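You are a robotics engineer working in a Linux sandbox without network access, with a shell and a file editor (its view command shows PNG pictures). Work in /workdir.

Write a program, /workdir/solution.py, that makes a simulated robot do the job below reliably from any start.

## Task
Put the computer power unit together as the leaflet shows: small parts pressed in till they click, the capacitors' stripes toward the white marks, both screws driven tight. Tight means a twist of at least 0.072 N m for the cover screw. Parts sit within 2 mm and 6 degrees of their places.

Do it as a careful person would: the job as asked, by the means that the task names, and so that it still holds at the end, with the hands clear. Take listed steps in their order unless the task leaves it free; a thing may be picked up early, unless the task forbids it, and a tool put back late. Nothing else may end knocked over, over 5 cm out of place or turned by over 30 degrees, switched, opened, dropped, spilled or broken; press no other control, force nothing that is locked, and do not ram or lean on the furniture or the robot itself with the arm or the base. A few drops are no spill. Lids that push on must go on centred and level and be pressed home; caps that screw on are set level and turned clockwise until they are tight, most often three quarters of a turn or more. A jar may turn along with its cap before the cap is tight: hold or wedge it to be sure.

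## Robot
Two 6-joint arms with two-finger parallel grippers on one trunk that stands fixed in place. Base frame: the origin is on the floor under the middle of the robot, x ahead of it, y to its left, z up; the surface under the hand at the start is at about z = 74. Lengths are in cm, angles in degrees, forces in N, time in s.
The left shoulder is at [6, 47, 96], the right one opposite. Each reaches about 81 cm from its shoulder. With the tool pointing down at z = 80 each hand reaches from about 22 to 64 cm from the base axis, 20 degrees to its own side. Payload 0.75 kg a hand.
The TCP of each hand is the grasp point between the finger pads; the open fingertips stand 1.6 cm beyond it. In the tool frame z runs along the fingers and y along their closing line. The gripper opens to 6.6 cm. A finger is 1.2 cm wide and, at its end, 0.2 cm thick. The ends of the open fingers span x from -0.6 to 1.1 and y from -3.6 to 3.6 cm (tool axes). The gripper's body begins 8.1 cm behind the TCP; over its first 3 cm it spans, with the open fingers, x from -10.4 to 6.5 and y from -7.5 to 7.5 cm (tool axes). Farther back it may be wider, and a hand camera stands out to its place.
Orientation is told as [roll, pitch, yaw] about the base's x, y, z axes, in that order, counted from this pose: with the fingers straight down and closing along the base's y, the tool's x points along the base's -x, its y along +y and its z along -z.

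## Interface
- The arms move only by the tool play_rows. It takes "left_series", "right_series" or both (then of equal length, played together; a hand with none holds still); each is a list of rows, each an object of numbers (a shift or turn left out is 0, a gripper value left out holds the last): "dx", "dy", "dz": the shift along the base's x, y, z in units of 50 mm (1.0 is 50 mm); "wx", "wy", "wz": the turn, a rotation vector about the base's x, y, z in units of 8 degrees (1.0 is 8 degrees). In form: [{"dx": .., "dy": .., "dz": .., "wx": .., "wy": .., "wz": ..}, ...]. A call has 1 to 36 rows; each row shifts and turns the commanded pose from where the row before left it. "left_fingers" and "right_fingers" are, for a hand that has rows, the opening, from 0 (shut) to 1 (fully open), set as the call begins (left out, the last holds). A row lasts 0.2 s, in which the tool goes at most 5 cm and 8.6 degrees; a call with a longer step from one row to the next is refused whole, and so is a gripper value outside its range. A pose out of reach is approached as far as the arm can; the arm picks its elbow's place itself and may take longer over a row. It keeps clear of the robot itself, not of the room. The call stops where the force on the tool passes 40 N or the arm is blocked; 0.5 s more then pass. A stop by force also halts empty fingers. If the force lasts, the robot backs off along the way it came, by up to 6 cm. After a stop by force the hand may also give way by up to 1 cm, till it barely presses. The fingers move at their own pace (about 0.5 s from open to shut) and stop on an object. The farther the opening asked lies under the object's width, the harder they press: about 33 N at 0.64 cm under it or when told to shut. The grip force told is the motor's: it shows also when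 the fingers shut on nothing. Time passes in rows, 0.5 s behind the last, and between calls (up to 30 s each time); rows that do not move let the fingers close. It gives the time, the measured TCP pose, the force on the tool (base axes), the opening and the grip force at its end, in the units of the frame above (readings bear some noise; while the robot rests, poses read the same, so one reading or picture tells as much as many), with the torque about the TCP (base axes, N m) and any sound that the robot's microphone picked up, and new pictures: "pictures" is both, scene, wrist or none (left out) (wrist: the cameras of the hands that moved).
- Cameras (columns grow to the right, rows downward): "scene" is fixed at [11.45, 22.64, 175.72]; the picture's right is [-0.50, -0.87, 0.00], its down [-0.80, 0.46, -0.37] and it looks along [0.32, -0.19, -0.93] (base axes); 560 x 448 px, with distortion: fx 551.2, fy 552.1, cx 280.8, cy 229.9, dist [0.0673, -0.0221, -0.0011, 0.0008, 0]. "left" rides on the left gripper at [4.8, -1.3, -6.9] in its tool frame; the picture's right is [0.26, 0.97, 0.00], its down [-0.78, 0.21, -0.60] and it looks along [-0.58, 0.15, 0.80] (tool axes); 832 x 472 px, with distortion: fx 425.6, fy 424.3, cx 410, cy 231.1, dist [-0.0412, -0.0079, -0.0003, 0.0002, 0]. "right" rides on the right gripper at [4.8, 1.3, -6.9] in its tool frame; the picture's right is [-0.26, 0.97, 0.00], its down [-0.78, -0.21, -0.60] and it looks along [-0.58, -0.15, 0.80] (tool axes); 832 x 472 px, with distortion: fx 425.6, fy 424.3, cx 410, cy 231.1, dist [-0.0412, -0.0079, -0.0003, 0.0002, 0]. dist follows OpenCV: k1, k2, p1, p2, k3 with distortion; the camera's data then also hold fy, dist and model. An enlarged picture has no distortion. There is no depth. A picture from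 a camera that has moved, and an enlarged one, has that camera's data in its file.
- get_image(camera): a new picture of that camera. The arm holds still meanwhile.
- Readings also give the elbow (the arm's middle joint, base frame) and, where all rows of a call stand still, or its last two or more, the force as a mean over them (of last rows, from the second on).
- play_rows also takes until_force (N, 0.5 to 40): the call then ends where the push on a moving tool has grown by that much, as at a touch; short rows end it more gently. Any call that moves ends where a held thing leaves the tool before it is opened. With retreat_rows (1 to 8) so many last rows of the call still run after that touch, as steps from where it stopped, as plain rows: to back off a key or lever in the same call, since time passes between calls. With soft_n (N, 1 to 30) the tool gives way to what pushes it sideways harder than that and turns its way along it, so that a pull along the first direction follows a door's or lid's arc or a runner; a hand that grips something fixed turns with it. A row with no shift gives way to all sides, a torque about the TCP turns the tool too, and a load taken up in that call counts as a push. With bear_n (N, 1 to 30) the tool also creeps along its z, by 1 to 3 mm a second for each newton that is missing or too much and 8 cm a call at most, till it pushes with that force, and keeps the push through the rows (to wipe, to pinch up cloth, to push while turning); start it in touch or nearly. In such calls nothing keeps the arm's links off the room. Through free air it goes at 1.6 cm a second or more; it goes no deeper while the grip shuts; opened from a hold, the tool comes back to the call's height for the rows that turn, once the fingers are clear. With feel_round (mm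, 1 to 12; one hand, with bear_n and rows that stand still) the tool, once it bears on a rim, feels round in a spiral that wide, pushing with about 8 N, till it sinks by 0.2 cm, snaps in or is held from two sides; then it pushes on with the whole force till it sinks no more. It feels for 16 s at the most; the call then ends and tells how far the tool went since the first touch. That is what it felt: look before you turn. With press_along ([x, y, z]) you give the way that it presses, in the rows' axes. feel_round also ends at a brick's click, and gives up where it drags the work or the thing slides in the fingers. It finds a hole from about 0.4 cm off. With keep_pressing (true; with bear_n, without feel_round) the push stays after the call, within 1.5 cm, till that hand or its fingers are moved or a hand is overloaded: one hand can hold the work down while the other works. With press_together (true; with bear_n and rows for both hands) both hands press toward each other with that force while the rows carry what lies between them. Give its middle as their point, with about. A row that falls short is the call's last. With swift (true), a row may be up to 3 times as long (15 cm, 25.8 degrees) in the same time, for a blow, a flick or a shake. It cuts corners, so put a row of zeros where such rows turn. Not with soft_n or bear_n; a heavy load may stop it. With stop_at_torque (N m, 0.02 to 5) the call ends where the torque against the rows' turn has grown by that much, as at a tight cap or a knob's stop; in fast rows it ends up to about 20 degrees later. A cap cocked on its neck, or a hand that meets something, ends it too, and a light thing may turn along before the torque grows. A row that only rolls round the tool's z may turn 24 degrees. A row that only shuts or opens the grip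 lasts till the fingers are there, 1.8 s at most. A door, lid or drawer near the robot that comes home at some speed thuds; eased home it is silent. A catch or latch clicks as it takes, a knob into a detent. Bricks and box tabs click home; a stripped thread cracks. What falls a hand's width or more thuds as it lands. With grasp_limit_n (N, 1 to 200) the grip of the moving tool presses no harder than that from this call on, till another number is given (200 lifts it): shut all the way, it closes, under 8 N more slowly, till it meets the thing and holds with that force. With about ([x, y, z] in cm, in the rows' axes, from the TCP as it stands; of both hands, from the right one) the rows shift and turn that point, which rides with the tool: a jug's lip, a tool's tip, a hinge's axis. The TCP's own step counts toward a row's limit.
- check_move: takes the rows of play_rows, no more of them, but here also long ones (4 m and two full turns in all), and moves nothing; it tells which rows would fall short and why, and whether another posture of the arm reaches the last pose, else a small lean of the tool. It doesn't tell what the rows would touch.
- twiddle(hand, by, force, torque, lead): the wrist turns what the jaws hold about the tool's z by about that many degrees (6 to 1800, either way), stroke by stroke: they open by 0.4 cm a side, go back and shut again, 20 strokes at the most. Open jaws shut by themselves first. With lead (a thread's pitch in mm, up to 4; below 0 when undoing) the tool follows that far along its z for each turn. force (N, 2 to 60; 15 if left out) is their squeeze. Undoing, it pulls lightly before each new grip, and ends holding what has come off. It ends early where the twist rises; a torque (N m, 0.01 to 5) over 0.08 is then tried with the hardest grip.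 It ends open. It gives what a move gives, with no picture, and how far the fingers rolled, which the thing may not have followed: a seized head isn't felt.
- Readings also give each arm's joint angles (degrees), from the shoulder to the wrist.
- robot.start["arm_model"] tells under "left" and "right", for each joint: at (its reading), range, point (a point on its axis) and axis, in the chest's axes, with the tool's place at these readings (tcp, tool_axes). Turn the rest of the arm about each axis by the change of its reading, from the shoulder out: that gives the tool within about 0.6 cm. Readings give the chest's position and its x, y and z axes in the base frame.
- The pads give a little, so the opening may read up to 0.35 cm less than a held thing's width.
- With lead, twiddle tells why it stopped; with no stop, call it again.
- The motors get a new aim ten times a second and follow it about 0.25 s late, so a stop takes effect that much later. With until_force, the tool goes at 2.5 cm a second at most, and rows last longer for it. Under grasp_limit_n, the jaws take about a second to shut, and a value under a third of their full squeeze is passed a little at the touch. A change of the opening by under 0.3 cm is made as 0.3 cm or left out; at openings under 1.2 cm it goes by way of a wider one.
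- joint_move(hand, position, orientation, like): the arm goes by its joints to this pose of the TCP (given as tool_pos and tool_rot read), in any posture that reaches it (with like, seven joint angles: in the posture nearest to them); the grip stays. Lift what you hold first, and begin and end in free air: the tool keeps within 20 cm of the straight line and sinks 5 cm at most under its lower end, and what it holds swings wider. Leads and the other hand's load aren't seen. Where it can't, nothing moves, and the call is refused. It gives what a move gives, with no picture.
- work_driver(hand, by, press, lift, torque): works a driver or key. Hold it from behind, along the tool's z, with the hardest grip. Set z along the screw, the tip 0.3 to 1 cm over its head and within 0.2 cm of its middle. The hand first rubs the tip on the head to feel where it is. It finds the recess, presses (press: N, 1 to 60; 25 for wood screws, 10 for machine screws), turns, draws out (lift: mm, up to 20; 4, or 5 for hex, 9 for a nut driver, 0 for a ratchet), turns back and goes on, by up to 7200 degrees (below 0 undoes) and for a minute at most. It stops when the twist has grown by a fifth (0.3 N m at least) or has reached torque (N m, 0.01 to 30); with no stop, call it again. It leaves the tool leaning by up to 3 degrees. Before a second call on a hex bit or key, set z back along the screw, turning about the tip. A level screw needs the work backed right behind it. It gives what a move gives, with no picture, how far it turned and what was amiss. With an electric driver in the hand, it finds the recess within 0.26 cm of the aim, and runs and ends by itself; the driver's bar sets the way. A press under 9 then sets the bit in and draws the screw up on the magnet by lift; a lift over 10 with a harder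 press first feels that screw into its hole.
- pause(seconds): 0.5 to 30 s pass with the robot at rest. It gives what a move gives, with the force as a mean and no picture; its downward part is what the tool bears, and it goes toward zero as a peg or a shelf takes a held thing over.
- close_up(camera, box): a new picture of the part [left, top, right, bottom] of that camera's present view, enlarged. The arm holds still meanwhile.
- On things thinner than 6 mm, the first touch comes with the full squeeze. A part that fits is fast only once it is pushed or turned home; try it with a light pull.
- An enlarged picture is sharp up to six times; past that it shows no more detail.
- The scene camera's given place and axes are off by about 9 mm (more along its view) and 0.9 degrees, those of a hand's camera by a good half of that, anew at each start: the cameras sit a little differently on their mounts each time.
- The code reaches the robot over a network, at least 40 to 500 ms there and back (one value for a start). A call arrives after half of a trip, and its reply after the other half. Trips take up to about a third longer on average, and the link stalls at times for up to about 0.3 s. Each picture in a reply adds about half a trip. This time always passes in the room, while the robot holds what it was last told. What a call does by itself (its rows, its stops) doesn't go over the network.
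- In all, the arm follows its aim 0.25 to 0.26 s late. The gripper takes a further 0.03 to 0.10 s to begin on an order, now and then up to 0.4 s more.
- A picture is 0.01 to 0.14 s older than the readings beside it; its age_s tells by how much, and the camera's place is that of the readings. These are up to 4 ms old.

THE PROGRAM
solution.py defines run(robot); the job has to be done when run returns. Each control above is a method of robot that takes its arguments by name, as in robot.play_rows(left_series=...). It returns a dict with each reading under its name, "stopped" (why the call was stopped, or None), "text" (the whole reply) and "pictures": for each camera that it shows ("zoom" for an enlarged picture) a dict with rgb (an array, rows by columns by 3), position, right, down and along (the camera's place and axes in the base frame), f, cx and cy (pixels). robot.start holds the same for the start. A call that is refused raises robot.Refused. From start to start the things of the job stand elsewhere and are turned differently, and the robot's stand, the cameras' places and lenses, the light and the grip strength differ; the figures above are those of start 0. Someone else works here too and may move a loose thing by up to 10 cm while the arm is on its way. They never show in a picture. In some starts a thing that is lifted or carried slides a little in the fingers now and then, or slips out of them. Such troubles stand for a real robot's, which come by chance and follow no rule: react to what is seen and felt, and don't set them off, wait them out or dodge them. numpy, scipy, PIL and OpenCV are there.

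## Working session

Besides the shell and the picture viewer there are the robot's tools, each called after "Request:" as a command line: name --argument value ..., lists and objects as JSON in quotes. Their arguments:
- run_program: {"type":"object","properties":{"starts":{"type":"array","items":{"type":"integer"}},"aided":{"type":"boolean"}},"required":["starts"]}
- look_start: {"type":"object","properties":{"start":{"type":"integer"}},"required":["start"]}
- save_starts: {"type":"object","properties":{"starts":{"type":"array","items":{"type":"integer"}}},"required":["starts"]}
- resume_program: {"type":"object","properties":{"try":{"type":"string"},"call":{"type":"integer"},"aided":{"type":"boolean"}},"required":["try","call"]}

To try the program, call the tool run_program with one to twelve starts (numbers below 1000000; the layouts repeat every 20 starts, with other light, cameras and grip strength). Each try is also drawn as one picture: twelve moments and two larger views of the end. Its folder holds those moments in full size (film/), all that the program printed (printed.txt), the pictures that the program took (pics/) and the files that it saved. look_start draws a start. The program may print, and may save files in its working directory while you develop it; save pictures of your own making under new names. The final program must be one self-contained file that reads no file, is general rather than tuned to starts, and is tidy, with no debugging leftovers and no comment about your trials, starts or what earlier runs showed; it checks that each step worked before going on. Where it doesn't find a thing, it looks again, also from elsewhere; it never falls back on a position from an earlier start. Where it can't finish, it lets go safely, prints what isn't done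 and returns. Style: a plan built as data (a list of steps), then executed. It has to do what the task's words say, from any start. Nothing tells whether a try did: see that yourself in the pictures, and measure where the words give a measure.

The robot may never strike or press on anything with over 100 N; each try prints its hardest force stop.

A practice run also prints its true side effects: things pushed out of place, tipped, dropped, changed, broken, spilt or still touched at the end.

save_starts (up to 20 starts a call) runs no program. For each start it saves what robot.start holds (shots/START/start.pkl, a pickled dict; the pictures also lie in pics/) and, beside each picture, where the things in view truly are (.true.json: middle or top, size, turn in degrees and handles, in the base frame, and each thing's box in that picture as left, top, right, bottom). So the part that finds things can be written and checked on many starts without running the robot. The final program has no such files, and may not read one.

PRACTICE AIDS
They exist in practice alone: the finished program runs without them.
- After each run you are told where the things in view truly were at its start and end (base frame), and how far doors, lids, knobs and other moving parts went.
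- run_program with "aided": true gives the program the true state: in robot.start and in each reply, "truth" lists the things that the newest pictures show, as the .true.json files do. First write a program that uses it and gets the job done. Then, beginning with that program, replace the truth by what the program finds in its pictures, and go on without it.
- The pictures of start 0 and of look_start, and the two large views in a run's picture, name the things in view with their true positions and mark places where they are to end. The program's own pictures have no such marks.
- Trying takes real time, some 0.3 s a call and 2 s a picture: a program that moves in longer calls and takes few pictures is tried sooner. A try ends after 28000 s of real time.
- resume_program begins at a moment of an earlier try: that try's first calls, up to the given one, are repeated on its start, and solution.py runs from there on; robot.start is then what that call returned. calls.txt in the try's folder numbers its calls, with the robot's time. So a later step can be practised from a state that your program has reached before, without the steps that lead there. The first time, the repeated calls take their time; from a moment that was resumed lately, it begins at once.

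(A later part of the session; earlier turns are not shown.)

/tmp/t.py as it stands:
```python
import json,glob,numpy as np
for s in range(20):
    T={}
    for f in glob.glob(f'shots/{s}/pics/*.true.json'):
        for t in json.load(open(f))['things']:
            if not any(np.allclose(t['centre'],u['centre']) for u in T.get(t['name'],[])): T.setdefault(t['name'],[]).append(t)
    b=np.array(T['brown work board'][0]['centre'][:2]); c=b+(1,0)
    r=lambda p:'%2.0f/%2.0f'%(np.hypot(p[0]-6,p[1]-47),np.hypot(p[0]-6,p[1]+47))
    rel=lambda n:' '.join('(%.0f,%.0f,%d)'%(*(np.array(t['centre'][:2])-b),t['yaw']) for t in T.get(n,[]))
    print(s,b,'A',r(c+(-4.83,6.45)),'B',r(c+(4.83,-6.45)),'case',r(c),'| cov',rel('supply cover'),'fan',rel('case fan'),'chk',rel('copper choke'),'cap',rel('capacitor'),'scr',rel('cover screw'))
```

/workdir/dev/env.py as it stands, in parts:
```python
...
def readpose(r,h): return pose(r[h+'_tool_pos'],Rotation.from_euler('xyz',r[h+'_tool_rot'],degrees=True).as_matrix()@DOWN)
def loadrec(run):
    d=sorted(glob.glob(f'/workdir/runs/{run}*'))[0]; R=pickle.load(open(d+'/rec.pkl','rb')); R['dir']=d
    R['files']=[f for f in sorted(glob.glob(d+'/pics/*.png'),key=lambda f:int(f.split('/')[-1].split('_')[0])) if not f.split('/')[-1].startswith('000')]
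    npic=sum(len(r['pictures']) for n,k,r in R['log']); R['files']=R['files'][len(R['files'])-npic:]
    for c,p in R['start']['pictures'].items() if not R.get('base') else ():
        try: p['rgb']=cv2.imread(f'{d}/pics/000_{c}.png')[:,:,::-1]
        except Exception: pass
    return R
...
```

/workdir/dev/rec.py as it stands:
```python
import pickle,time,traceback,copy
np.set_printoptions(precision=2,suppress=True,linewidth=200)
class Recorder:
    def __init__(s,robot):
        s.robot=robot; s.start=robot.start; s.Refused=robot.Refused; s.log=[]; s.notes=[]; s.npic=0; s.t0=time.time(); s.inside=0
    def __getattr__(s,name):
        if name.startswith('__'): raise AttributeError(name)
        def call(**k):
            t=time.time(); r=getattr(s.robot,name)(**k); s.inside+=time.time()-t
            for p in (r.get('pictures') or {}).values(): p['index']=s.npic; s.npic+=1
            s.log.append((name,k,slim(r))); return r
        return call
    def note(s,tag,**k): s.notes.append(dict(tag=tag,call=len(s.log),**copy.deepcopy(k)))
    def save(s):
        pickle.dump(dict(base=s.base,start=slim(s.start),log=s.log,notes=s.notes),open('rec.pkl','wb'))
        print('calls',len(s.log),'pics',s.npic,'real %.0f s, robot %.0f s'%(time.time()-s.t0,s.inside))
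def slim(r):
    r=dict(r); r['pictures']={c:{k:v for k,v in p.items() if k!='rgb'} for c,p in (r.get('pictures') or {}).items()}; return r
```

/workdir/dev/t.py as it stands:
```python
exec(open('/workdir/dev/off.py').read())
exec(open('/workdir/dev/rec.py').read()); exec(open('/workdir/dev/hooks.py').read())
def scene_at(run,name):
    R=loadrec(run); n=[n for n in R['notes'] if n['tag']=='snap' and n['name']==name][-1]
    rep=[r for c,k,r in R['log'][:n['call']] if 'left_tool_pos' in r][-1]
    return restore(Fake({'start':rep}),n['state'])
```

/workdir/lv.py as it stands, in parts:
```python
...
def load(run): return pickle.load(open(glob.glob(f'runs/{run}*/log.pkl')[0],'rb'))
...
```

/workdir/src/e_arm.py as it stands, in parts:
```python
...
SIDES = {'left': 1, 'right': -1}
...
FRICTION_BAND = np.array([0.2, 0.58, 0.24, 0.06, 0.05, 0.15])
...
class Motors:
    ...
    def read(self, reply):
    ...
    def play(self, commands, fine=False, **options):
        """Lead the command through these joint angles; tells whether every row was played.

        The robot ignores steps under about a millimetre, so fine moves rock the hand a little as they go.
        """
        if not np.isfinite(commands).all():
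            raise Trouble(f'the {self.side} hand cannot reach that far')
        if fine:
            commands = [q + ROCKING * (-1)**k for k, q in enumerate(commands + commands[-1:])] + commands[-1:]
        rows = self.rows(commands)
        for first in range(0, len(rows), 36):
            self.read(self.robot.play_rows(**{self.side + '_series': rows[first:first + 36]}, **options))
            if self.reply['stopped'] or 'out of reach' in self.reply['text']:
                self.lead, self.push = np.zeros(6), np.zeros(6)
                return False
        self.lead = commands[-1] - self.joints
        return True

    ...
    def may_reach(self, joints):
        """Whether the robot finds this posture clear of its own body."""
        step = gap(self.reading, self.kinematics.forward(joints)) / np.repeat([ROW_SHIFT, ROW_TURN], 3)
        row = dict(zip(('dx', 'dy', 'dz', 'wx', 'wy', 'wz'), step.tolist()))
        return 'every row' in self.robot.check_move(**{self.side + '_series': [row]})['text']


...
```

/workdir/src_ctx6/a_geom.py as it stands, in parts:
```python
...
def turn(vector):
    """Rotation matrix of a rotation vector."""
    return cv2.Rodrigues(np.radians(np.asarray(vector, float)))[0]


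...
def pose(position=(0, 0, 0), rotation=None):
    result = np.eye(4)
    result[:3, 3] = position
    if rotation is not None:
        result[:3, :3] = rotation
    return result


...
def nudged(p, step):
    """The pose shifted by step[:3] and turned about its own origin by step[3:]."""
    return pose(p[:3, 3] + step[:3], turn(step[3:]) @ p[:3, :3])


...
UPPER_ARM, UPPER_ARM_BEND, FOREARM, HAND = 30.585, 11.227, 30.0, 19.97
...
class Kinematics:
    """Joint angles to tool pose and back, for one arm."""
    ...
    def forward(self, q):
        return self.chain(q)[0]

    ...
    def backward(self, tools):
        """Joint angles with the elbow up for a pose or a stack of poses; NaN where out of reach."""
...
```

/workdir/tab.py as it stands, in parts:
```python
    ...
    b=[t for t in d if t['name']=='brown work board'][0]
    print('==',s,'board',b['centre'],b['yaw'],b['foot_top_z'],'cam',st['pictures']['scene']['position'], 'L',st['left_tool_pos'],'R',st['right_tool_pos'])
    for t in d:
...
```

Request:
run_program --starts '[0,16]'

```text
start 0: the program ran to its end; ended at 1256 s after 988 calls; force stops 0; side effects: none; picture: runs/036_start0/film.png
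truly, at the start (base frame, cm): supply board middle [48.5, 22.6, 78.6], turned -90.0 degrees; case fan middle [35.4, 37.4, 79.2], turned 164.0 degrees; supply cover middle [47.4, -17.9, 79.8], turned 69.0 degrees; ceramic fuse middle [31.0, 22.5, 76.3], turned -90.0 degrees; copper choke middle [43.6, 37.6, 75.8], turned -58.0 degrees; control card middle [31.0, 32.0, 77.8], turned -90.0 degrees; capacitor middle [32.5, -3.2, 76.3], turned 76.0 degrees; capacitor middle [52.4, 41.1, 76.3], turned -55.0 degrees; cover screw middle [37.7, -4.1, 75.5], turned -167.0 degrees; cover screw middle [35.2, -19.8, 75.5], turned 155.0 degrees; cross screwdriver middle [33.8, -25.9, 85.4], turned -115.0 degrees; steel supply case middle [43.5, 5.4, 79.3], turned -90.0 degrees; brown work board middle [42.5, 5.5, 78.3], turned -90.0 degrees; power unit leaflet middle [72.1, 3.7, 87.3], turned -86.0 degrees
truly, at the end (base frame, cm): supply board middle [43.6, 6.3, 78.3], turned -90.0 degrees; case fan middle [35.4, 37.4, 79.2], turned 164.0 degrees; supply cover middle [47.4, -17.9, 79.8], turned 69.0 degrees; ceramic fuse middle [38.3, 7.6, 77.4], turned -90.0 degrees; copper choke middle [43.0, 9.2, 78.1], turned 90.0 degrees; control card middle [40.2, 5.3, 78.8], turned -90.0 degrees; capacitor middle [47.9, 8.9, 78.3], turned -91.0 degrees; capacitor middle [47.9, 5.4, 78.3], turned -89.0 degrees; cover screw middle [37.7, -4.1, 75.5], turned -167.0 degrees; cover screw middle [35.2, -19.8, 75.5], turned 155.0 degrees; cross screwdriver middle [33.8, -25.9, 85.4], turned -115.0 degrees
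05|-0 0 -106)
Setback: no grasp takes the fan to its place.
  [804 t1133] travel left (-5.99 33.74 26.88|158 -58 34) q [  7 -21 123  14  58 142] cpu 0.1
  [805 t1133] look lw reg 0.84/331 pic 173
  [807 t1139] travel left (0.29 31.16 16.95|159 -55 -25) q [ 12  20  91   7  86 154] cpu 0.1
  [809 t1139] look lwz reg 0.84/741 fan 0.88/384 (-8.42 31.87 0.31|-0 1 -105) pic 175
  [809 t1139] examined fan (-7.08 31.95 0.05|-0 0 -106)
Setback: no grasp takes the fan to its place.
  [841 t1157] travel left (-5.88 33.82 27.05|158 -58 34) q [  6 -21 122  14  59 142] cpu 0.1
  [842 t1157] look lw reg 0.84/335 pic 176
  [844 t1163] travel left (0.59 31.06 16.93|159 -55 -25) q [ 12  21  90   6  86 154] cpu 0.0
  [846 t1163] look lwz reg 0.84/729 fan 0.88/378 (-8.42 31.87 0.31|-0 1 -105) pic 178
  [846 t1163] examined fan (-7.07 31.95 0.05|-0 0 -106)
Setback: no grasp takes the fan to its place.
  [878 t1181] travel left (-5.97 33.82 26.89|158 -58 34) q [  6 -21 123  14  59 142] cpu 0.1
  [879 t1181] look lw reg 0.84/328 pic 179
  [881 t1187] travel left (0.56 31.20 17.05|159 -55 -24) q [ 12  21  91   6  86 153] cpu 0.1
  [883 t1187] look lwz reg 0.85/745 fan 0.88/380 (-8.42 31.87 0.31|-0 1 -105) pic 181
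  [883 t1187] examined fan (-7.08 31.95 0.05|-0 0 -106)
Setback: no grasp takes the fan to its place.
  [915 t1205] travel left (-5.97 33.96 26.95|158 -58 34) q [  6 -21 123  14  59 141] cpu 0.1
  [916 t1205] look lw reg 0.84/347 pic 182
  [918 t1211] travel left (0.75 31.07 16.87|159 -55 -25) q [ 12  21  90   6  86 154] cpu 0.1
  [920 t1211] look lwz reg 0.84/745 fan 0.88/373 (-8.42 31.87 0.31|-0 1 -105) pic 184
  [920 t1211] examined fan (-7.08 31.95 0.05|-0 0 -106)
Setback: no grasp takes the fan to its place.
  [952 t1229] travel left (-6.15 33.79 26.95|158 -58 34) q [  6 -22 123  14  59 142] cpu 0.1
  [953 t1229] look lw reg 0.84/326 pic 185
  [955 t1236] travel left (0.48 31.21 17.03|159 -55 -25) q [ 12  21  91   6  86 154] cpu 0.1
  [957 t1236] look lwz reg 0.85/737 fan 0.88/386 (-8.42 31.87 0.30|-0 1 -105) pic 187
  [957 t1236] examined fan (-7.08 31.95 0.05|-0 0 -105)
Setback: no grasp takes the fan to its place.
Could not slide in the fan: no grasp takes the fan to its place.
Not done: slide in the fan; put on the cover; set the first screw in its hole; run the first screw down; set the second screw in its hole; run the second screw down; drive the first screw tight; drive the second screw tight; put the driver back.
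calls 988 pics 188 real 1077 s, robot 918 s

start 16: the program ran to its end; ended at 1060 s after 605 calls; force stops 0; side effects: psu cover is still touched; picture: runs/036_start16/film.png
truly, at the start (base frame, cm): supply board middle [43.5, 22.6, 78.6], turned -90.0 degrees; case fan middle [50.7, 33.7, 79.2], turned -164.0 degrees; supply cover middle [42.5, -21.8, 79.8], turned -118.0 degrees; ceramic fuse middle [26.0, 22.5, 76.3], turned -90.0 degrees; copper choke middle [34.4, 29.4, 75.8], turned -91.0 degrees; control card middle [26.0, 32.0, 77.8], turned -90.0 degrees; capacitor middle [26.2, -10.4, 76.3], turned 51.0 degrees; capacitor middle [31.6, 34.7, 76.3], turned 85.0 degrees; cover screw middle [28.0, -15.6, 75.5], turned -163.0 degrees; cover screw middle [27.9, -3.0, 75.5], turned -163.0 degrees; cross screwdriver middle [28.8, -25.9, 85.4], turned -114.0 degrees; steel supply case middle [38.5, 5.4, 79.3], turned -90.0 degrees; brown work board middle [37.5, 5.5, 78.3], turned -90.0 degrees; power unit leaflet middle [68.0, 7.4, 87.3], turned -86.0 degrees
truly, at the end (base frame, cm): supply board middle [38.4, 6.3, 78.3], turned -90.0 degrees; case fan middle [36.3, -0.5, 79.4], turned -90.0 degrees; supply cover middle [38.2, 4.1, 91.8], turned 93.0 degrees; ceramic fuse middle [33.1, 7.6, 77.4], turned -90.0 degrees; copper choke middle [37.8, 9.2, 78.1], turned -91.0 degrees; control card middle [35.0, 5.3, 78.8], turned -90.0 degrees; capacitor middle [42.7, 5.4, 78.3], turned -90.0 degrees; cover screw middle [28.0, -15.6, 75.5], turned -163.0 degrees; cover screw middle [27.9, -3.0, 75.5], turned -163.0 degrees; steel supply case middle [38.5, 5.4, 79.3], turned -90.0 degrees; brown work board middle [37.5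, 5.5, 78.3], turned -90.0 degrees; power unit leaflet middle [68.0, 7.4, 87.3], turned -86.0 degrees; cross screwdriver middle [28.8, -25.9, 85.4], turned -115.0 degrees
 look lz reg 0.80/590 fan 0.81/121 (-2.22 -5.57 8.79|-0 -0 -0) pic 170
  [541 t945] trim left [-0.   -0.    0.06  0.24 -0.07  0.26]
  [546 t954] trim left [0.07 0.1  0.01 0.46 0.2  0.16]
  [547 t954] look lz reg 0.80/688 fan 0.71/126 (-2.23 -6.02 5.52|-1 -1 -0) pic 171
  [557 t968] trim left [ 0.08  0.04 -0.28  0.42  0.64  0.16]
  [561 t977] trim left [ 0.02  0.1   0.14  0.09  0.27 -0.12]
  [562 t980] lower left [ 0.04  0.11 -0.26  0.1   0.26  0.27] F [ 0.4 -3.8  4.8]
  [563 t980] look lz reg 0.80/576 fan 0.64/141 (-2.21 -6.13 1.84|-0 -0 -0) pic 172
  [567 t995] travel left (-0.98 -6.05 12.20|-0 -178 -4) q [58 53 41  0 88 58] cpu 0.1
  [569 t995] look lwz reg 0.77/2030 fan 0.91/140 (-2.08 -6.00 0.13|0 1 0) pic 174
  [578 t1010] trim left [-0.09 -0.    0.1   0.5   0.4  -0.36]
  [579 t1012] lower left [-0.01 -0.01 -0.14  0.44  0.07  0.84] F [-9.2 14.2  0.4]
  [584 t1018] pressed clicks 5
  [588 t1022] look lwz reg 0.76/2128 fan 0.90/146 (-2.05 -5.97 0.12|0 1 0) pic 176
  [588 t1022] sits_right True (-2.05 -5.97 0.12|0 1 0)
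SNAP s7 call 588
Done: slide in the fan.
  [591 t1036] travel right (5.45 -29.71 26.73|-4 -154 -19) q [ 20  26  66  27 105  29] cpu 0.1
  [592 t1036] look rw reg 0.79/363 pic 177
  [594 t1036] PLAN cover right lean 15>15 w4.2 final True to (0.95 0.06 0.70|-0 -0 -0) cpu 0
  [595 t1040] travel right (5.18 -26.70 13.05|85 -143 9) q [ 36  33  77  -1  84 -21] cpu 0.1
  [597 t1040] look rwz reg 0.81/321 cover 0.74/1535 (4.05 -27.41 0.03|-0 0 152) pic 179
  [598 t1043] trim left [ 0.02 -0.07 -0.29 -0.   -0.23 -0.21]
  [599 t1043] look rz reg 0.79/120 cover 0.69/847 (4.03 -27.41 0.06|-0 1 152) pic 180
  [599 t1043] trim left [-0.01 -0.    0.    0.04 -0.27 -0.24]
  [600 t1046] trim left [ 0.05  0.07  0.01  0.72 -0.54  0.22]
  [603 t1050] look rz reg 0.76/56 cover 0.68/894 (3.52 -27.80 2.28|1 2 152) pic 181
  [603 t1050] picked cover opening 4.16
  [604 t1058] PLAY right False: right hand out of reach, approached as far as the arm can: row 33 (row 33: the arm is stretched; short by 1.2 cm and 3.0 degrees)
Setback: the right hand was stopped on its way.
Could not put on the cover: the right hand finds no clear way.
Not done: put on the cover; set the first screw in its hole; run the first screw down; set the second screw in its hole; run the second screw down; drive the first screw tight; drive the second screw tight; put the driver back.
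The right hand stays where it is: the right hand finds no clear way.
calls 605 pics 182 real 1038 s, robot 844 s
```

```bash
cd /workdir; grep -v "trim left\|travel " runs/036_start16/printed.txt | cut -c1-150 | head -150
```

```text
  [12 t15] spotted fan (13.26 28.32 -0.03|0 0 -74)
  [13 t15] spotted capacitor 1 (-7.87 29.44 1.11|126 -5 124)
  [14 t15] spotted capacitor 2 (-12.82 -14.63 1.11|105 -38 104)
  [15 t15] spotted choke (-3.04 25.67 0.75|94 -1 -1)
  [19 t30] look lw reg 0.89/168 pic 10
  [22 t34] look lw reg 0.85/472 pic 11
  [25 t40] look lw reg 0.85/551 pic 12
  [28 t44] look lw reg 0.79/776 pic 13
  [40 t63] spotted cover (5.04 -27.42 0.01|-0 -0 152)
  [41 t63] spotted screw 1 (-10.10 -20.63 0.23|74 37 44)
  [46 t74] look rw reg 0.80/810 pic 23
  [49 t79] look rw reg 0.84/513 pic 24
  [52 t83] look rw reg 0.83/204 pic 25
  [55 t88] look rw reg 0.87/378 pic 26
SNAP s0 call 56
Done: look the bench over.
  [59 t100] look lw reg 0.81/374 pic 27
  [61 t100] PLAN board left lean 0>0 w2.9 final True to (1.02 0.66 1.06|-0 0 0) cpu 0
  [64 t107] look lwz reg 0.80/776 board 0.76/1440 (4.99 17.10 1.41|1 -0 -0) pic 29
  [68 t113] look lz reg 0.79/326 board 0.75/825 (5.00 17.09 1.42|0 -0 -0) pic 30
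  [72 t120] look lz reg 0.81/286 board 0.72/775 (4.63 17.40 3.63|1 1 -0) pic 31
  [72 t120] picked board opening 2.97
  [75 t123] look lwz reg 0.84/776 board 0.69/1518 (0.14 -0.07 11.43|0 -0 -0) pic 33
  [79 t129] look lz reg 0.83/365 board 0.71/790 (0.02 0.22 9.45|0 0 0) pic 34
  [86 t139] look lz reg 0.81/368 board 0.70/755 (0.05 0.16 7.30|-0 -0 -0) pic 35
  [94 t151] look lz reg 0.84/341 board 0.70/762 (-0.13 0.77 5.80|-0 -0 -0) pic 36
  [104 t165] look lz reg 0.82/286 board 0.70/786 (0.08 0.83 3.69|-1 -1 -0) pic 37
  [115 t180] look lz reg 0.90/138 board 0.71/760 (0.00 0.87 2.16|0 0 -0) pic 38
  [120 t189] lower left [-0.03  0.06 -0.1  -0.28 -0.23  0.42] F [-1.4  2.4  2.4]
  [121 t189] look lz reg 0.77/210 board 0.71/733 (0.05 0.64 1.14|0 0 -0) pic 39
  [125 t194] pressed clicks 0
  [129 t198] look lwz reg 0.78/2343 board 0.77/1361 (0.05 0.60 1.08|0 -0 0) pic 41
  [129 t198] sits_right True (0.05 0.60 1.08|0 -0 0)
SNAP s1 call 129
Done: set the supply board on its pegs.
  [132 t206] look lw reg 0.85/445 pic 42
  [135 t206] PLAN fuse left lean 0>0 w0.6 final True to (-4.22 1.91 2.21|0 0 0) cpu 0
  [138 t216] look lwz reg 0.78/911 fuse 0.83/167 (-12.47 17.09 1.07|0 -0 -0) pic 45
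  [142 t221] look lz reg 0.75/433 fuse 0.80/100 (-12.47 17.09 1.08|0 -0 -0) pic 46
  [147 t230] look lz reg 0.73/319 fuse 0.59/70 (-12.69 17.26 3.95|0 -0 -1) pic 47
  [147 t230] picked fuse opening 0.49
  [150 t235] look lwz reg 0.73/1763 fuse 0.68/119 (-5.27 1.86 4.60|-4 -1 0) pic 49
  [153 t239] look lz reg 0.78/845 fuse 0.80/65 (-5.35 1.97 3.07|-0 -0 0) pic 50
  [164 t256] lower left [ 0.01  0.1  -0.23  0.47  0.12  0.22] F [ 1.7 -1.9 10.4]
  [165 t256] look lz reg 0.72/817 fuse 0.82/56 (-5.31 1.92 2.43|2 -0 0) pic 51
  [169 t262] PLAY left True: heard: snap
  [170 t263] pressed clicks 1
  [174 t268] look lwz reg 0.75/2404 fuse 0.85/210 (-5.32 1.96 2.29|1 0 1) pic 53
  [174 t268] sits_right True (-5.29 1.38 1.20|1 0 0)
SNAP s2 call 174
Done: press in the fuse.
  [177 t273] look lw reg 0.80/869 pic 54
  [179 t273] PLAN choke left lean 45>50 w2.7 final False to (-5.50 35.80 0.00|0 0 -60) cpu 13
  [183 t297] look lwz reg 0.74/760 choke 0.81/213 (-4.01 25.56 0.70|94 0 -1) pic 56
  [185 t300] look lz reg 0.77/363 choke 0.73/191 (-4.01 25.55 0.70|94 1 -1) pic 57
  [192 t312] look lz reg 0.78/316 choke 0.71/180 (-4.06 25.68 3.40|95 0 0) pic 58
  [192 t312] picked choke opening 2.54
  [196 t322] look lwz reg 0.83/648 choke 0.76/282 (-6.35 35.81 2.33|-2 1 -60) pic 60
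  [202 t332] look lwz reg 0.84/797 choke 0.74/202 (-6.29 35.91 -0.02|-1 0 -60) pic 62
  [205 t337] look lw reg 0.83/277 pic 63
  [209 t337] PLAN choke left lean 8>8 w2.7 final True to (0.36 3.56 1.19|-0 0 -179) cpu 0
  [212 t342] look lwz reg 0.85/519 choke 0.73/213 (-6.28 35.92 -0.04|1 -0 -61) pic 67
  [214 t345] look lz reg 0.88/309 choke 0.74/121 (-6.26 35.93 -0.04|1 0 -60) pic 68
  [219 t354] look lz reg 0.85/150 choke 0.75/189 (-6.73 36.03 2.84|0 1 -61) pic 69
  [219 t354] picked choke opening 2.54
  [222 t362] look lwz reg 0.72/1904 choke 0.64/243 (-0.65 3.53 3.37|-1 -1 -179) pic 71
  [224 t365] look lz reg 0.72/1034 choke 0.58/125 (-0.69 3.68 1.92|-0 1 -180) pic 72
  [230 t375] lower left [ 0.04 -0.03 -0.33 -0.29  0.24  0.16] F [-1.1  3.1  1.5]
  [231 t375] look lz reg 0.72/1019 choke 0.58/118 (-0.72 3.53 1.51|-0 -5 -179) pic 73
  [235 t381] PLAY left True: heard: snap
  [236 t382] pressed clicks 2
  [240 t386] look lwz reg 0.69/2301 choke 0.58/199 (-0.72 3.52 1.12|-0 4 179) pic 75
  [240 t386] sits_right True (-0.62 2.84 0.05|-0 4 179)
SNAP s3 call 240
Done: press in the choke.
  [243 t393] look lw reg 0.82/603 pic 76
  [245 t393] PLAN card left lean 1>0 w0.5 final True to (-2.46 -0.30 1.28|0 -0 1) cpu 0
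  [248 t398] look lwz reg 0.78/884 card 0.74/306 (-12.61 26.56 0.25|1 2 0) pic 78
  [250 t401] look lz reg 0.76/449 card 0.71/174 (-12.59 26.58 0.25|1 2 1) pic 79
  [259 t415] look lz reg 0.82/341 card 0.71/83 (-12.90 26.55 3.08|-0 2 0) pic 80
  [259 t415] picked card opening 0.40
  [262 t422] look lwz reg 0.73/2116 card 0.60/131 (-3.38 -0.28 3.45|-0 0 0) pic 82
  [266 t428] look lz reg 0.71/1215 card 0.55/67 (-3.45 -0.21 2.13|1 1 1) pic 83
  [277 t447] lower left [-0.13  0.12 -0.28 -0.22  0.3   0.17] F [ 2.  -2.8  2.2]
  [278 t447] look lz reg 0.72/1159 card 0.54/62 (-3.38 -0.33 1.47|1 0 0) pic 84
  [281 t451] PLAY left True: heard: snap
  [282 t452] pressed clicks 3
  [286 t457] look lwz reg 0.72/2491 card 0.63/339 (-3.57 -0.28 1.22|1 3 1) pic 86
  [286 t457] sits_right True (-3.51 -0.88 0.16|1 2 0)
SNAP s4 call 286
Done: press in the control card.
  [289 t462] look lw reg 0.77/760 pic 87
  [293 t470] look lwz reg 0.81/1257 capacitor 1 0.86/235 (-8.98 29.37 1.12|126 -5 124) pic 89
  [293 t470] examined capacitor 1 (-7.91 29.38 1.10|126 -5 124)
  [295 t470] PLAN capacitor 1 left lean 0>0 w4.0 final False to (-6.45 31.24 1.17|-108 -35 -107) cpu 22
  [298 t498] look lwz reg 0.70/774 capacitor 1 0.86/226 (-8.96 29.37 1.12|126 -5 124) pic 91
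  [301 t502] look lz reg 0.77/345 capacitor 1 0.89/132 (-8.96 29.37 1.10|126 -5 124) pic 92
  [310 t516] look lz reg 0.83/131 capacitor 1 0.88/154 (-9.46 29.68 3.91|127 -6 123) pic 93
  [310 t516] picked capacitor 1 opening 3.89
  [313 t519] look lwz reg 0.76/690 capacitor 1 0.89/244 (-7.46 31.12 3.33|-108 -34 -105) pic 95
  [320 t531] look lwz reg 0.78/985 capacitor 1 0.90/230 (-7.59 31.18 1.17|-108 -32 -105) pic 97
  [323 t535] look lw reg 0.79/517 pic 98
  [327 t541] look lwz reg 0.78/1546 capacitor 1 0.84/234 (-7.61 31.17 1.19|-108 -28 -102) pic 100
  [327 t541] examined capacitor 1 (-6.52 31.17 1.12|-107 -26 -102)
  [329 t541] PLAN capacitor 1 left lean 45>46 w2.2 final False to (-4.79 32.41 0.00|0 0 40) cpu 22
  [332 t572] look lwz reg 0.82/683 capacitor 1 0.83/328 (-7.63 31.16 1.16|-107 -26 -102) pic 102
  [334 t575] look lz reg 0.84/278 capacitor 1 0.85/200 (-7.60 31.16 1.17|-107 -26 -101) pic 103
  [342 t588] look lz reg 0.80/331 capacitor 1 0.83/239 (-7.67 31.14 3.98|-107 -26 -101) pic 104
  [342 t588] picked capacitor 1 opening 2.05
  [346 t599] look lwz reg 0.75/672 capacitor 1 0.87/357 (-6.04 32.54 2.28|1 2 40) pic 106
  [352 t608] look lwz reg 0.74/968 capacitor 1 0.68/248 (-5.84 32.34 0.06|0 1 41) pic 108
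  [355 t614] look lw reg 0.82/490 pic 109
  [359 t617] look lwz reg 0.84/942 capacitor 1 0.85/205 (-5.84 32.31 0.07|1 1 41) pic 111
  [359 t617] examined capacitor 1 (-4.78 32.30 0.13|0 0 41)
  [361 t617] PLAN capacitor 1 left lean 0>0 w2.1 final True to (5.25 -0.14 1.24|-0 -0 1) cpu 0
  [364 t624] look lwz reg 0.87/591 capacitor 1 0.85/387 (-5.92 32.26 0.13|0 1 40) pic 113
  [366 t627] look lz reg 0.86/380 capacitor 1 0.86/210 (-5.92 32.26 0.12|0 1 40) pic 114
  [374 t640] look lz reg 0.86/272 capacitor 1 0.85/237 (-6.24 32.41 2.84|1 2 40) pic 115
  [374 t640] picked capacitor 1 opening 2.05
  [377 t647] look lwz reg 0.71/1363 capacitor 1 0.80/362 (4.43 0.11 3.19|-0 -0 1) pic 117
  [381 t653] look lz reg 0.71/819 capacitor 1 0.73/190 (4.15 -0.04 1.90|1 2 1) pic 118
  [385 t660] lower left [ 0.    0.1  -0.08 -0.9  -0.86  0.48] F [-3.7  5.4  7. ]
  [386 t660] look lz reg 0.66/766 capacitor 1 0.74/165 (4.25 -0.24 1.22|1 1 0) pic 119
  [391 t667] PLAY left True: heard: snap
  [392 t668] pressed clicks 4
  [396 t672] look lwz reg 0.73/1849 capacitor 1 0.72/362 (4.39 -0.30 1.06|-1 -1 -1) pic 121
  [396 t672] sits_right True (4.39 -0.92 0.00|-1 -1 -1)
SNAP s5 call 396
Done: press in the first capacitor.
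  [399 t678] look lw reg 0.79/874 pic 122
  [403 t684] look lwz reg 0.82/914 capacitor 2 0.88/165 (-13.85 -14.65 1.04|105 -36 103) pic 124
  [403 t684] examined capacitor 2 (-12.87 -14.65 1.08|104 -35 103)
  [405 t684] PLAN capacitor 2 left lean 15>15 w2.2 final False to (-1.43 21.11 1.11|-75 -66 -78) cpu 22
  [408 t710] look lwz reg 0.81/510 capacitor 2 0.89/186 (-13.83 -14.66 1.06|104 -35 103) pic 126
  [410 t712] look lz reg 0.72/177 capacitor 2 0.82/130 (-13.83 -14.67 1.07|105 -35 103) pic 127
  [422 t732] look lz reg 0.72/66 capacitor 2 0.84/142 (-13.87 -14.61 3.92|106 -35 102) pic 128
  [422 t732] picked capacitor 2 opening 2.05
  [425 t740] look lwz reg 0.80/514 capacitor 2 0.88/217 (-1.93 20.64 4.26|-74 -65 -79) pic 130
  [431 t750] look lwz reg 0.78/711 capacitor 2 0.88/178 (-2.53 21.36 0.99|-76 -68 -78) pic 132
  [434 t756] look lw reg 0.85/543 pic 133
  [438 t761] look lwz reg 0.81/1005 capacitor 2 0.88/164 (-2.53 21.36 0.94|-76 -66 -77) pic 135
  [438 t761] examined capacitor 2 (-1.55 21.38 1.01|-76 -65 -77)
  [440 t761] PLAN capacitor 2 left lean 45>45 w2.2 final False to (-0.80 28.59 0.00|-0 -0 -100) cpu 21
  [444 t795] look lwz reg 0.71/1590 capacitor 2 0.89/181 (-2.57 21.38 1.12|-76 -65 -77) pic 137
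  [446 t798] look lz reg 0.69/638 capacitor 2 0.85/225 (-2.56 21.37 1.13|-77 -65 -77) pic 138
  [452 t808] look lz reg 0.75/379 capacitor 2 0.77/196 (-2.80 21.34 3.97|-76 -66 -77) pic 139
  [452 t808] picked capacitor 2 opening 2.05
  [455 t815] look lwz reg 0.72/139 capacitor 2 0.74/336 (-1.84 28.73 2.19|1 1 -100) pic 141
  [461 t824] look lwz reg 0.80/440 capacitor 2 0.85/284 (-1.72 28.52 0.09|0 1 -90) pic 143
  [464 t829] look lw reg 0.79/502 pic 144
```

```bash
cd /workdir && export OMP_NUM_THREADS=1 OPENBLAS_NUM_THREADS=1 && cat > /tmp/a.py <<'EOF'
exec(open('/workdir/dev/t.py').read())
R=loadrec('036_start0')
import collections
c=collections.Counter()
for i,(n,k,r) in enumerate(R['log']):
    if n=='check_move' and 'every row' not in r['text']: c[(list(k)[0],r['text'][:330])]+=1
for (k,t),n in list(c.items())[:6]: print(n,k,t)
print(len(c))
R=loadrec('036_start16')
n,k,r=R['log'][603]; print(n,len(k['right_series'])); print(r['text'][:900])
q=Kinematics((6,-47,96),1)
T=readpose(R['log'][601][2],'right') if 'right_tool_pos' in R['log'][601][2] else None
print(q.backward(T))
for row in k['right_series']:
    T=nudged(T,np.array([row[x] for x in ('dx','dy','dz','wx','wy','wz')])*np.repeat([5,8],3)); print(T[:3,3],q.backward(T))
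EOF
python3 /tmp/a.py; grep -n "Setback" runs/036_start0/printed.txt | head -4
```

```text
1 left_series left hand would fall short: row 1 (row 1: joint 6 at its end (1 is at the shoulder); short by 17.7 cm and 153.0 degrees; another posture of the arm reaches the last pose)
1 left_series left hand would fall short: row 1 (row 1: joint 6 at its end (1 is at the shoulder); short by 17.0 cm and 139.0 degrees; another posture of the arm reaches the last pose)
10 left_series left hand would fall short: row 1 (row 1: joint 6 at its end (1 is at the shoulder); short by 28.2 cm and 38.0 degrees; another posture of the arm reaches the last pose)
9 left_series left hand would fall short: row 1 (row 1: joint 6 at its end (1 is at the shoulder); short by 8.7 cm and 86.0 degrees; another posture of the arm reaches the last pose)
14 left_series left hand would fall short: row 1 (row 1: joint 6 at its end (1 is at the shoulder); short by 28.1 cm and 34.0 degrees; another posture of the arm reaches the last pose)
1 left_series left hand would fall short: row 1 (row 1: joint 6 at its end (1 is at the shoulder); short by 8.7 cm and 85.0 degrees; another posture of the arm reaches the last pose)
65
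play_rows 35
time: 1058.3
left_tool_pos: [28.79, 47.63, 111.66]
left_tool_rot: [-0.4, -1.7, 0.2]
left_force: [2.4, -0.7, 1.5]
left_moment: [-0.02, 0.0, 0.07]
left_gripper_width: 3.0
left_finger_force: 0.1
left_joint angles: [-1.9, -24.8, 0.0, 103.5, 0.4, 99.7, -1.7]
left_elbow: [-1.18, 46.81, 125.7]
right_tool_pos: [38.35, 3.74, 97.18]
right_tool_rot: [-4.8, 14.5, -90.5]
right_force: [-5.4, -8.5, -1.8]
right_moment: [-0.07, 0.03, 0.1]
right_gripper_width: 4.16
right_finger_force: 32.7
right_joint angles: [53.4, 56.9, 0.0, 15.6, 12.5, 98.3, 146.1]
right_elbow: [22.9, -24.19, 107.4]
right hand out of reach, approached as far as the arm can: row 33 (row 33: the arm is stretched; short by 1.2 cm and 3.0 degrees)
right joints allow a turn about the tool's z of: [30.0, -320.0]
chest position: [-0.03, 0.01, 96.02]
chest axes: [[1.0, 0.0, 0.0], [0.0, 1.0, 0.0], [0.0, 0.0, 1.0]]
[ 36.19  34.18  78.16  -2.58  83.94 -20.38]
[ 41.79 -21.72  87.99] [ 36.35  33.07  77.91  -2.47  85.2  -19.24]
[ 41.68 -21.45  89.04] [ 36.6   32.14  77.3   -2.18  86.3  -16.73]
[ 41.59 -20.91  90.12] [ 37.01  31.4   76.26  -1.71  87.36 -12.6 ]
[ 41.53 -20.13  91.21] [37.57 30.86 74.83 -1.05 88.33 -6.94]
[ 41.48 -19.12  92.31] [38.26 30.51 73.05 -0.23 89.18  0.16]
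[ 41.44 -18.51  92.85] [38.67 30.43 72.02  0.28 89.55  4.33]
[ 41.41 -17.9   93.39] [39.09 30.36 70.98  0.74 89.88  8.53]
[ 41.36 -17.21  93.49] [39.56 30.92 69.8   1.29 90.16 13.27]
[ 41.3  -16.51  93.6 ] [40.03 31.47 68.62  1.82 90.4  18.02]
[ 41.25 -15.73  94.09] [40.54 31.57 67.39  2.46 90.58 23.21]
[ 41.19 -14.95  94.59] [41.07 31.68 66.15  3.   90.69 28.43]
[ 41.1  -14.1   95.05] [41.62 31.87 64.87  3.67 90.75 33.97]
[ 41.02 -13.26  95.52] [42.19 32.06 63.6   4.24 90.74 39.55]
[ 40.91 -12.37  95.94] [42.77 32.32 62.3   4.93 90.67 45.33]
[ 40.8  -11.48  96.36] [43.38 32.58 61.02  5.5  90.52 51.15]
[ 40.65 -10.57  96.73] [43.98 32.91 59.74  6.18 90.33 57.05]
[40.51 -9.66 97.11] [44.61 33.23 58.49  6.74 90.05 62.99]
[40.36 -8.73 97.42] [45.22 33.62 57.26  7.41 89.69 68.89]
[40.2  -7.79 97.73] [45.86 34.   56.07  7.94 89.24 74.82]
[40.01 -6.88 97.97] [46.47 34.44 54.91  8.55 88.81 80.61]
[39.82 -5.97 98.21] [47.11 34.87 53.79  9.05 88.31 86.42]
[39.62 -5.09 98.38] [47.71 35.36 52.73  9.62 87.79 91.96]
[39.42 -4.21 98.54] [48.33 35.84 51.7  10.07 87.2  97.54]
[39.21 -3.37 98.62] [ 48.9   36.37  50.74  10.57  86.62 102.73]
[39.01 -2.53 98.7 ] [ 49.49  36.89  49.81  10.98  85.96 107.94]
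[38.81 -1.75 98.69] [ 50.02  37.46  48.96  11.42  85.33 112.68]
[38.61 -0.96 98.68] [ 50.56  38.02  48.13  11.78  84.63 117.43]
[38.44 -0.25 98.58] [ 51.03  38.62  47.4   12.15  83.97 121.61]
[38.26  0.46 98.48] [ 51.52  39.21  46.69  12.46  83.25 125.81]
[37.98  1.72 98.09] [ 52.33  40.44  45.48  13.03  81.86 132.91]
[37.79  2.79 97.52] [ 52.99  41.71  44.51  13.48  80.49 138.58]
[37.7   3.66 96.76] [ 53.47  42.99  43.79  13.82  79.17 142.71]
[37.74  4.31 95.85] [ 53.76  44.25  43.32  14.03  77.93 145.22]
[37.9   4.73 94.78] [ 53.86  45.49  43.11  14.12  76.78 146.05]
[37.9   4.73 94.78] [ 53.86  45.49  43.11  14.12  76.78 146.05]
261:Setback: no grasp takes the fan to its place.
267:Setback: no grasp takes the fan to its place.
273:Setback: no grasp takes the fan to its place.
279:Setback: no grasp takes the fan to its place.
```

```bash
cd /workdir && export OMP_NUM_THREADS=1 OPENBLAS_NUM_THREADS=1 && cat > dev/cmd.py <<'EOF'
exec(open('/workdir/dev/t.py').read())
from scipy.optimize import least_squares
def cmds(R,side):
    K=Kinematics((6,47*SIDES[side],96),-SIDES[side]); T=readpose(R['start'],side); W=np.eye(3); p=np.zeros(3); out=[]
    for i,(n,k,r) in enumerate(R['log']):
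        if n=='play_rows' and side+'_series' in k:
            for row in k[side+'_series']:
                W=turn(8*np.array([row[x] for x in ('wx','wy','wz')]))@W; p=p+5*np.array([row[x] for x in ('dx','dy','dz')])
            out.append((i,W,p,K.backward(readpose(r,side)),len(k[side+'_series'])))
    def res(x):
        T0=nudged(T,x); return np.array([K.backward(pose(T0[:3,3]+p,W@T0[:3,:3]))-q for i,W,p,q,n in out])
    x=least_squares(lambda x:np.nan_to_num(res(x)-np.nanmean(res(x),0)).ravel(),np.zeros(6),loss='soft_l1').x
    return out,res(x),x
if __name__=='__main__':
  for run in sys.argv[1:]:
    R=loadrec(run)
    for side in SIDES:
        out,e,x=cmds(R,side); print(run,side,'x',x,'mean',np.nanmean(e,0),'sd',np.nanstd(e,0))
        if side=='right':
            for o,d in list(zip(out,e))[-14:]: print(o[0],o[4],np.round(o[3]),d)
EOF
python3 dev/cmd.py 036_start16 036_start0
```

```text
036_start16 left x [ 0.01  0.1   0.83 -1.21 -0.71 -0.02] mean [ 0.06 -1.38 -0.23  0.03  0.31  0.12] sd [0.24 0.91 0.49 0.22 0.35 0.39]
036_start16 right x [ 0.06 -0.    0.57  1.01 -1.06 -0.49] mean [ 0.15 -0.78  0.16 -0.1  -0.65  0.32] sd [0.33 0.57 0.37 0.16 0.17 0.24]
36 3 [ 51.   2.  76.   7. 111.  38.] [ 0.3  -0.75  0.3  -0.24 -0.77  0.41]
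44 17 [51. 40. 58. 29. 94. 36.] [-0.33 -0.62 -0.31  0.23 -0.72 -0.02]
47 13 [37. 42. 54. 30. 74. 78.] [-0.23 -0.59 -0.45  0.07 -0.56  0.67]
50 10 [18. 30. 73. 28. 82. 77.] [-0.4  -1.62  0.03 -0.07 -0.24  0.17]
53 15 [43. 24. 83. 21. 91. 44.] [ 0.37 -1.82  0.78 -0.04 -0.72 -0.06]
55 22 [ -5. -26. 106.   5. 100.  -1.] [-0.41 -0.95  0.8  -0.14 -0.83  0.09]
590 23 [ 20.  26.  66.  27. 105.  29.] [ 0.35 -0.79  0.13  0.15 -0.88  0.45]
594 14 [ 36.  33.  77.  -1.  84. -21.] [ 0.31 -0.29  0.31 -0.28 -0.58  0.22]
597 8 [ 36.  34.  79.  -2.  81. -21.] [ 0.28 -0.42  0.58 -0.39 -0.93  0.79]
599 8 [ 36.  36.  79.  -3.  80. -20.] [ 0.22 -0.45  0.23 -0.05 -0.63  0.31]
600 5 [ 36.  36.  79.  -3.  80. -20.] [ 0.2  -0.4   0.12 -0.03 -0.56  0.38]
601 11 [ 36.  34.  78.  -3.  84. -20.] [ 0.16 -2.21 -0.61  0.03 -0.41  0.07]
603 35 [ 53.  57.  16.  13.  98. 146.] [0.56  nan  nan  nan  nan  nan]
604 3 [ 53.  57.  15.  13.  99. 146.] [0.55  nan  nan  nan  nan  nan]
036_start0 left x [ 0.12 -0.09  0.88 -0.94 -0.8   2.21] mean [ 0.02 -1.07 -0.56  0.06  0.15  2.26] sd [0.22 0.91 0.53 0.21 0.3  0.34]
036_start0 right x [ 0.18  0.01  0.39  1.48 -0.8  -4.27] mean [-0.51 -0.95  0.83  0.32 -1.07  3.6 ] sd [0.33 0.61 0.33 0.17 0.14 0.2 ]
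0 30 [ -3. -25. 106.   1.  99.  -3.] [-1.2   0.03  0.79  0.4  -1.09  3.46]
32 26 [ 52.   1.  76.   6. 111.  39.] [-0.34 -0.63  0.69  0.45 -1.04  3.74]
33 3 [ 52.   1.  76.   6. 111.  39.] [-0.33 -0.84  0.89  0.3  -1.06  3.69]
35 3 [ 52.   1.  76.   6. 111.  39.] [-0.35 -0.91  1.01  0.23 -1.18  3.65]
37 3 [ 52.   1.  76.   6. 111.  39.] [-0.36 -0.9   1.03  0.15 -1.15  3.61]
39 3 [ 52.   1.  76.   6. 111.  39.] [-0.36 -0.95  1.11  0.15 -1.18  3.6 ]
46 17 [48. 39. 61. 30. 87. 46.] [-0.76 -0.4  -0.01  0.77 -0.66  3.66]
50 13 [36. 48. 45. 24. 70. 94.] [-0.45 -0.88  0.42  0.2  -1.14  4.05]
53 11 [16. 36. 65. 27. 79. 90.] [-0.49 -2.28  1.06  0.39 -1.07  3.26]
56 17 [39. 32. 71. 19. 97. 37.] [ 0.05 -1.93  1.06  0.33 -1.03  3.42]
58 25 [ -4. -26. 106.   3. 101.  -6.] [-0.98 -0.76  1.07  0.19 -1.15  3.45]
```

```bash
cd /workdir && export OMP_NUM_THREADS=1 OPENBLAS_NUM_THREADS=1 && grep -h "PLAN\|Setback\|sits_right\|PLAY\|spotted\|FORGET" runs/036_start0/printed.txt | cut -c1-130 | head -48; cat > /tmp/a.py <<'EOF'
exec(open('/workdir/dev/t.py').read())
import collections,re
c=collections.Counter()
for f in glob.glob('runs/0[1-3]*/rec.pkl'):
    R=pickle.load(open(f,'rb'))
    for i,(n,k,r) in enumerate(R['log']):
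        if n=='check_move' and 'every row' not in r['text']: c[re.sub(r'[\d.]+','#',r['text'][:330])]+=1
for t,n in c.items(): print(n,t)
EOF
python3 /tmp/a.py
```

```text
  [12 t19] spotted fan (-7.14 31.99 -0.03|0 -0 -105)
  [19 t32] spotted capacitor 1 (11.57 36.78 1.11|27 -86 28)
  [20 t32] spotted choke (0.18 33.48 0.76|91 27 25)
  [30 t52] spotted capacitor 2 (-11.95 -8.36 1.11|119 -14 121)
  [43 t77] spotted cover (4.98 -23.47 0.01|-0 -0 159)
  [44 t77] spotted screw 1 (-7.54 -24.51 0.23|81 10 12)
  [49 t89] spotted screw 2 (-5.43 -9.10 0.23|73 36 43)
  [64 t119] PLAN board left lean 0>0 w2.9 final True to (1.01 0.64 1.07|-0 -0 -0) cpu 0
  [145 t258] sits_right True (0.03 0.62 1.08|0 0 -0)
  [151 t267] PLAN fuse left lean 8>7 w0.6 final True to (-4.22 1.93 2.25|-0 0 0) cpu 0
  [184 t329] PLAY left True: heard: snap
  [189 t336] sits_right True (-5.34 1.51 0.86|3 0 -0)
  [195 t345] PLAN choke left lean 50>45 w2.7 final False to (6.00 24.40 0.00|0 0 0) cpu 11
  [221 t406] PLAN choke left lean 7>8 w2.7 final True to (0.35 3.56 1.18|0 -0 -0) cpu 0
  [248 t458] PLAY left True: heard: snap
  [253 t465] sits_right True (-0.58 2.88 0.08|-1 0 -0)
  [258 t473] PLAN card left lean 8>8 w0.5 final True to (-2.49 -0.24 1.29|0 -0 -0) cpu 0
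  [284 t523] PLAY left True: heard: snap
  [289 t530] sits_right True (-3.49 -0.92 0.19|0 1 0)
  [298 t542] PLAN capacitor 1 left lean 45>46 w2.2 final False to (11.10 33.71 0.00|0 0 80) cpu 19
  [328 t616] PLAN capacitor 1 left lean 7>7 w2.1 final True to (5.31 -0.19 1.22|0 -0 -0) cpu 0
  [362 t680] PLAY left True: heard: snap
  [367 t687] sits_right True (4.24 -0.79 0.08|1 1 1)
  [376 t697] PLAN capacitor 2 left lean 15>15 w2.2 final False to (5.86 22.39 1.11|-73 -66 -71) cpu 19
  [406 t770] PLAN capacitor 2 left lean 45>45 w2.2 final False to (6.00 24.39 0.00|0 0 -80) cpu 19
  [436 t843] PLAN capacitor 2 left lean 1>0 w2.1 final True to (5.31 3.36 1.24|0 0 -0) cpu 0
  [465 t901] PLAY left True: heard: snap
  [470 t908] sits_right True (4.42 2.68 0.05|0 -2 -1)
Setback: no grasp takes the fan to its place.
Setback: no grasp takes the fan to its place.
Setback: no grasp takes the fan to its place.
Setback: no grasp takes the fan to its place.
Setback: no grasp takes the fan to its place.
Setback: no grasp takes the fan to its place.
Setback: no grasp takes the fan to its place.
Setback: no grasp takes the fan to its place.
Setback: no grasp takes the fan to its place.
Setback: no grasp takes the fan to its place.
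Setback: no grasp takes the fan to its place.
Setback: no grasp takes the fan to its place.
Setback: no grasp takes the fan to its place.
Setback: no grasp takes the fan to its place.
3 left hand would fall short: row # (row #: joint # at its end (# is at the shoulder); short by # cm and # degrees; no clear posture reaches the last pose from here; it does with the tool turned by [-#, -#, -#] degrees about the base axes)
295 left hand would fall short: row # (row #: joint # at its end (# is at the shoulder); short by # cm and # degrees; another posture of the arm reaches the last pose)
1 right hand would fall short: row # (row #: the arm would meet the other arm; short by # cm and # degrees; no clear posture reaches the last pose from here; it does with the tool turned by [#, #, -#] degrees about the base axes)
1 right hand would fall short: row # (row #: joint # at its end (# is at the shoulder); short by # cm and # degrees; no clear posture reaches the last pose from here; it does with the tool turned by [#, -#, -#] degrees about the base axes)
1 right hand would fall short: row # (row #: joint # at its end (# is at the shoulder); short by # cm and # degrees; another posture of the arm reaches the last pose)
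1 right hand would fall short: row # (row #: the arm would meet the other arm; short by # cm and # degrees; another posture of the arm reaches the last pose)
1 right hand would fall short: row # (row #: the arm would meet the other arm; short by # cm and # degrees; no clear posture reaches the last pose from here; it does with the tool turned by [-#, -#, -#] degrees about the base axes)
2 right hand would fall short: row # (row #: the arm would meet the other arm; short by # cm and # degrees; no clear posture reaches the last pose from here; it does with the tool turned by [#, -#, -#] degrees about the base axes)
1 left hand would fall short: row # (row #: joint #, # at its end (# is at the shoulder); short by # cm and # degrees; another posture of the arm reaches the last pose)
```

```bash
cd /workdir && export OMP_NUM_THREADS=1 OPENBLAS_NUM_THREADS=1 && cat > /tmp/a.py <<'EOF'
exec(open('/workdir/dev/cmd.py').read().split("if __name__")[0])
for run in ('036_start16','036_start0'):
    R=loadrec(run); side='left'
    K=Kinematics((6,47,96),-1); out,e,x=cmds(R,side); T=readpose(R['start'],side)
    Q=np.array([o[3] for o in out]); n=np.array([o[4] for o in out])
    # direction of last motion per joint from commanded path
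    rows=[]
    p=np.zeros(3);W=np.eye(3);T0=nudged(T,x); last=K.backward(T0); way=np.zeros(6); ways=[]; amt=np.zeros(6); amts=[]
    for i,(nm,k,r) in enumerate(R['log']):
        if nm=='play_rows' and side+'_series' in k:
            for row in k[side+'_series']:
                W=turn(8*np.array([row[x] for x in ('wx','wy','wz')]))@W; p=p+5*np.array([row[x] for x in ('dx','dy','dz')])
                q=K.backward(pose(T0[:3,3]+p,W@T0[:3,:3])); d=q-last; last=q
                s=np.sign(d)*(np.abs(d)>1e-3); amt=np.where(s*way<0,0,amt)+np.abs(d); way=np.where(s,s,way)
            ways.append(way); amts.append(amt)
    ways=np.array(ways); amts=np.array(amts)
    up=np.sin(np.radians(Q[:,1]+UPPER_ARM_BEND)); lo=np.sin(np.radians(Q[:,1]+Q[:,2]))
    ha=np.array([ (lambda t,q:t[:3,2]@turn(-q[0]*Z)[:,0])(K.forward(q),q) for q in Q])
    for j in range(6):
        m=(amts[:,j]>3)&(n>8)&np.isfinite(e[:,j])
        A=np.c_[np.ones(len(Q)),up,lo,ha,ways[:,j],ways[:,j]*up][m]
        c=np.linalg.lstsq(A,e[m,j],rcond=None)[0]; print(run,j+1,m.sum(),'1,up,lo,hand,way,way*up',c,'res',np.std(e[m,j]-A@c).round(2),'raw',np.std(e[m,j]-ways[m,j]*FRICTION_BAND[j]).round(2))
EOF
python3 /tmp/a.py
```

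```text
036_start16 1 40 1,up,lo,hand,way,way*up [ 0.17  0.2  -0.23  0.25  0.3  -0.02] res 0.18 raw 0.23
036_start16 2 75 1,up,lo,hand,way,way*up [-1.49 -1.01  0.63 -0.59  0.43  0.38] res 0.29 raw 0.44
036_start16 3 51 1,up,lo,hand,way,way*up [ 0.5   0.31 -1.41 -0.02  0.54 -0.21] res 0.28 raw 0.4
036_start16 4 39 1,up,lo,hand,way,way*up [-0.29 -0.    0.4  -0.2   0.04  0.16] res 0.2 raw 0.23
036_start16 5 73 1,up,lo,hand,way,way*up [ 0.64 -0.03 -0.28  0.    0.25 -0.13] res 0.35 raw 0.38
036_start16 6 51 1,up,lo,hand,way,way*up [ 0.89  0.41 -1.07  0.59  0.13  0.19] res 0.3 raw 0.38
036_start0 1 64 1,up,lo,hand,way,way*up [ 0.4   0.13 -0.55 -0.04  0.22  0.11] res 0.11 raw 0.16
036_start0 2 90 1,up,lo,hand,way,way*up [-0.34 -0.67 -0.54 -0.24  0.33  0.57] res 0.24 raw 0.44
036_start0 3 69 1,up,lo,hand,way,way*up [ 0.35  0.01 -1.11 -0.2   0.61 -0.17] res 0.32 raw 0.43
036_start0 4 61 1,up,lo,hand,way,way*up [-0.58 -0.02  0.89  0.01  0.08  0.21] res 0.16 raw 0.23
036_start0 5 84 1,up,lo,hand,way,way*up [ 0.15 -0.2   0.2  -0.53  0.11  0.01] res 0.23 raw 0.27
036_start0 6 68 1,up,lo,hand,way,way*up [ 2.42  0.28 -0.27  0.27  0.25  0.02] res 0.25 raw 0.29
```

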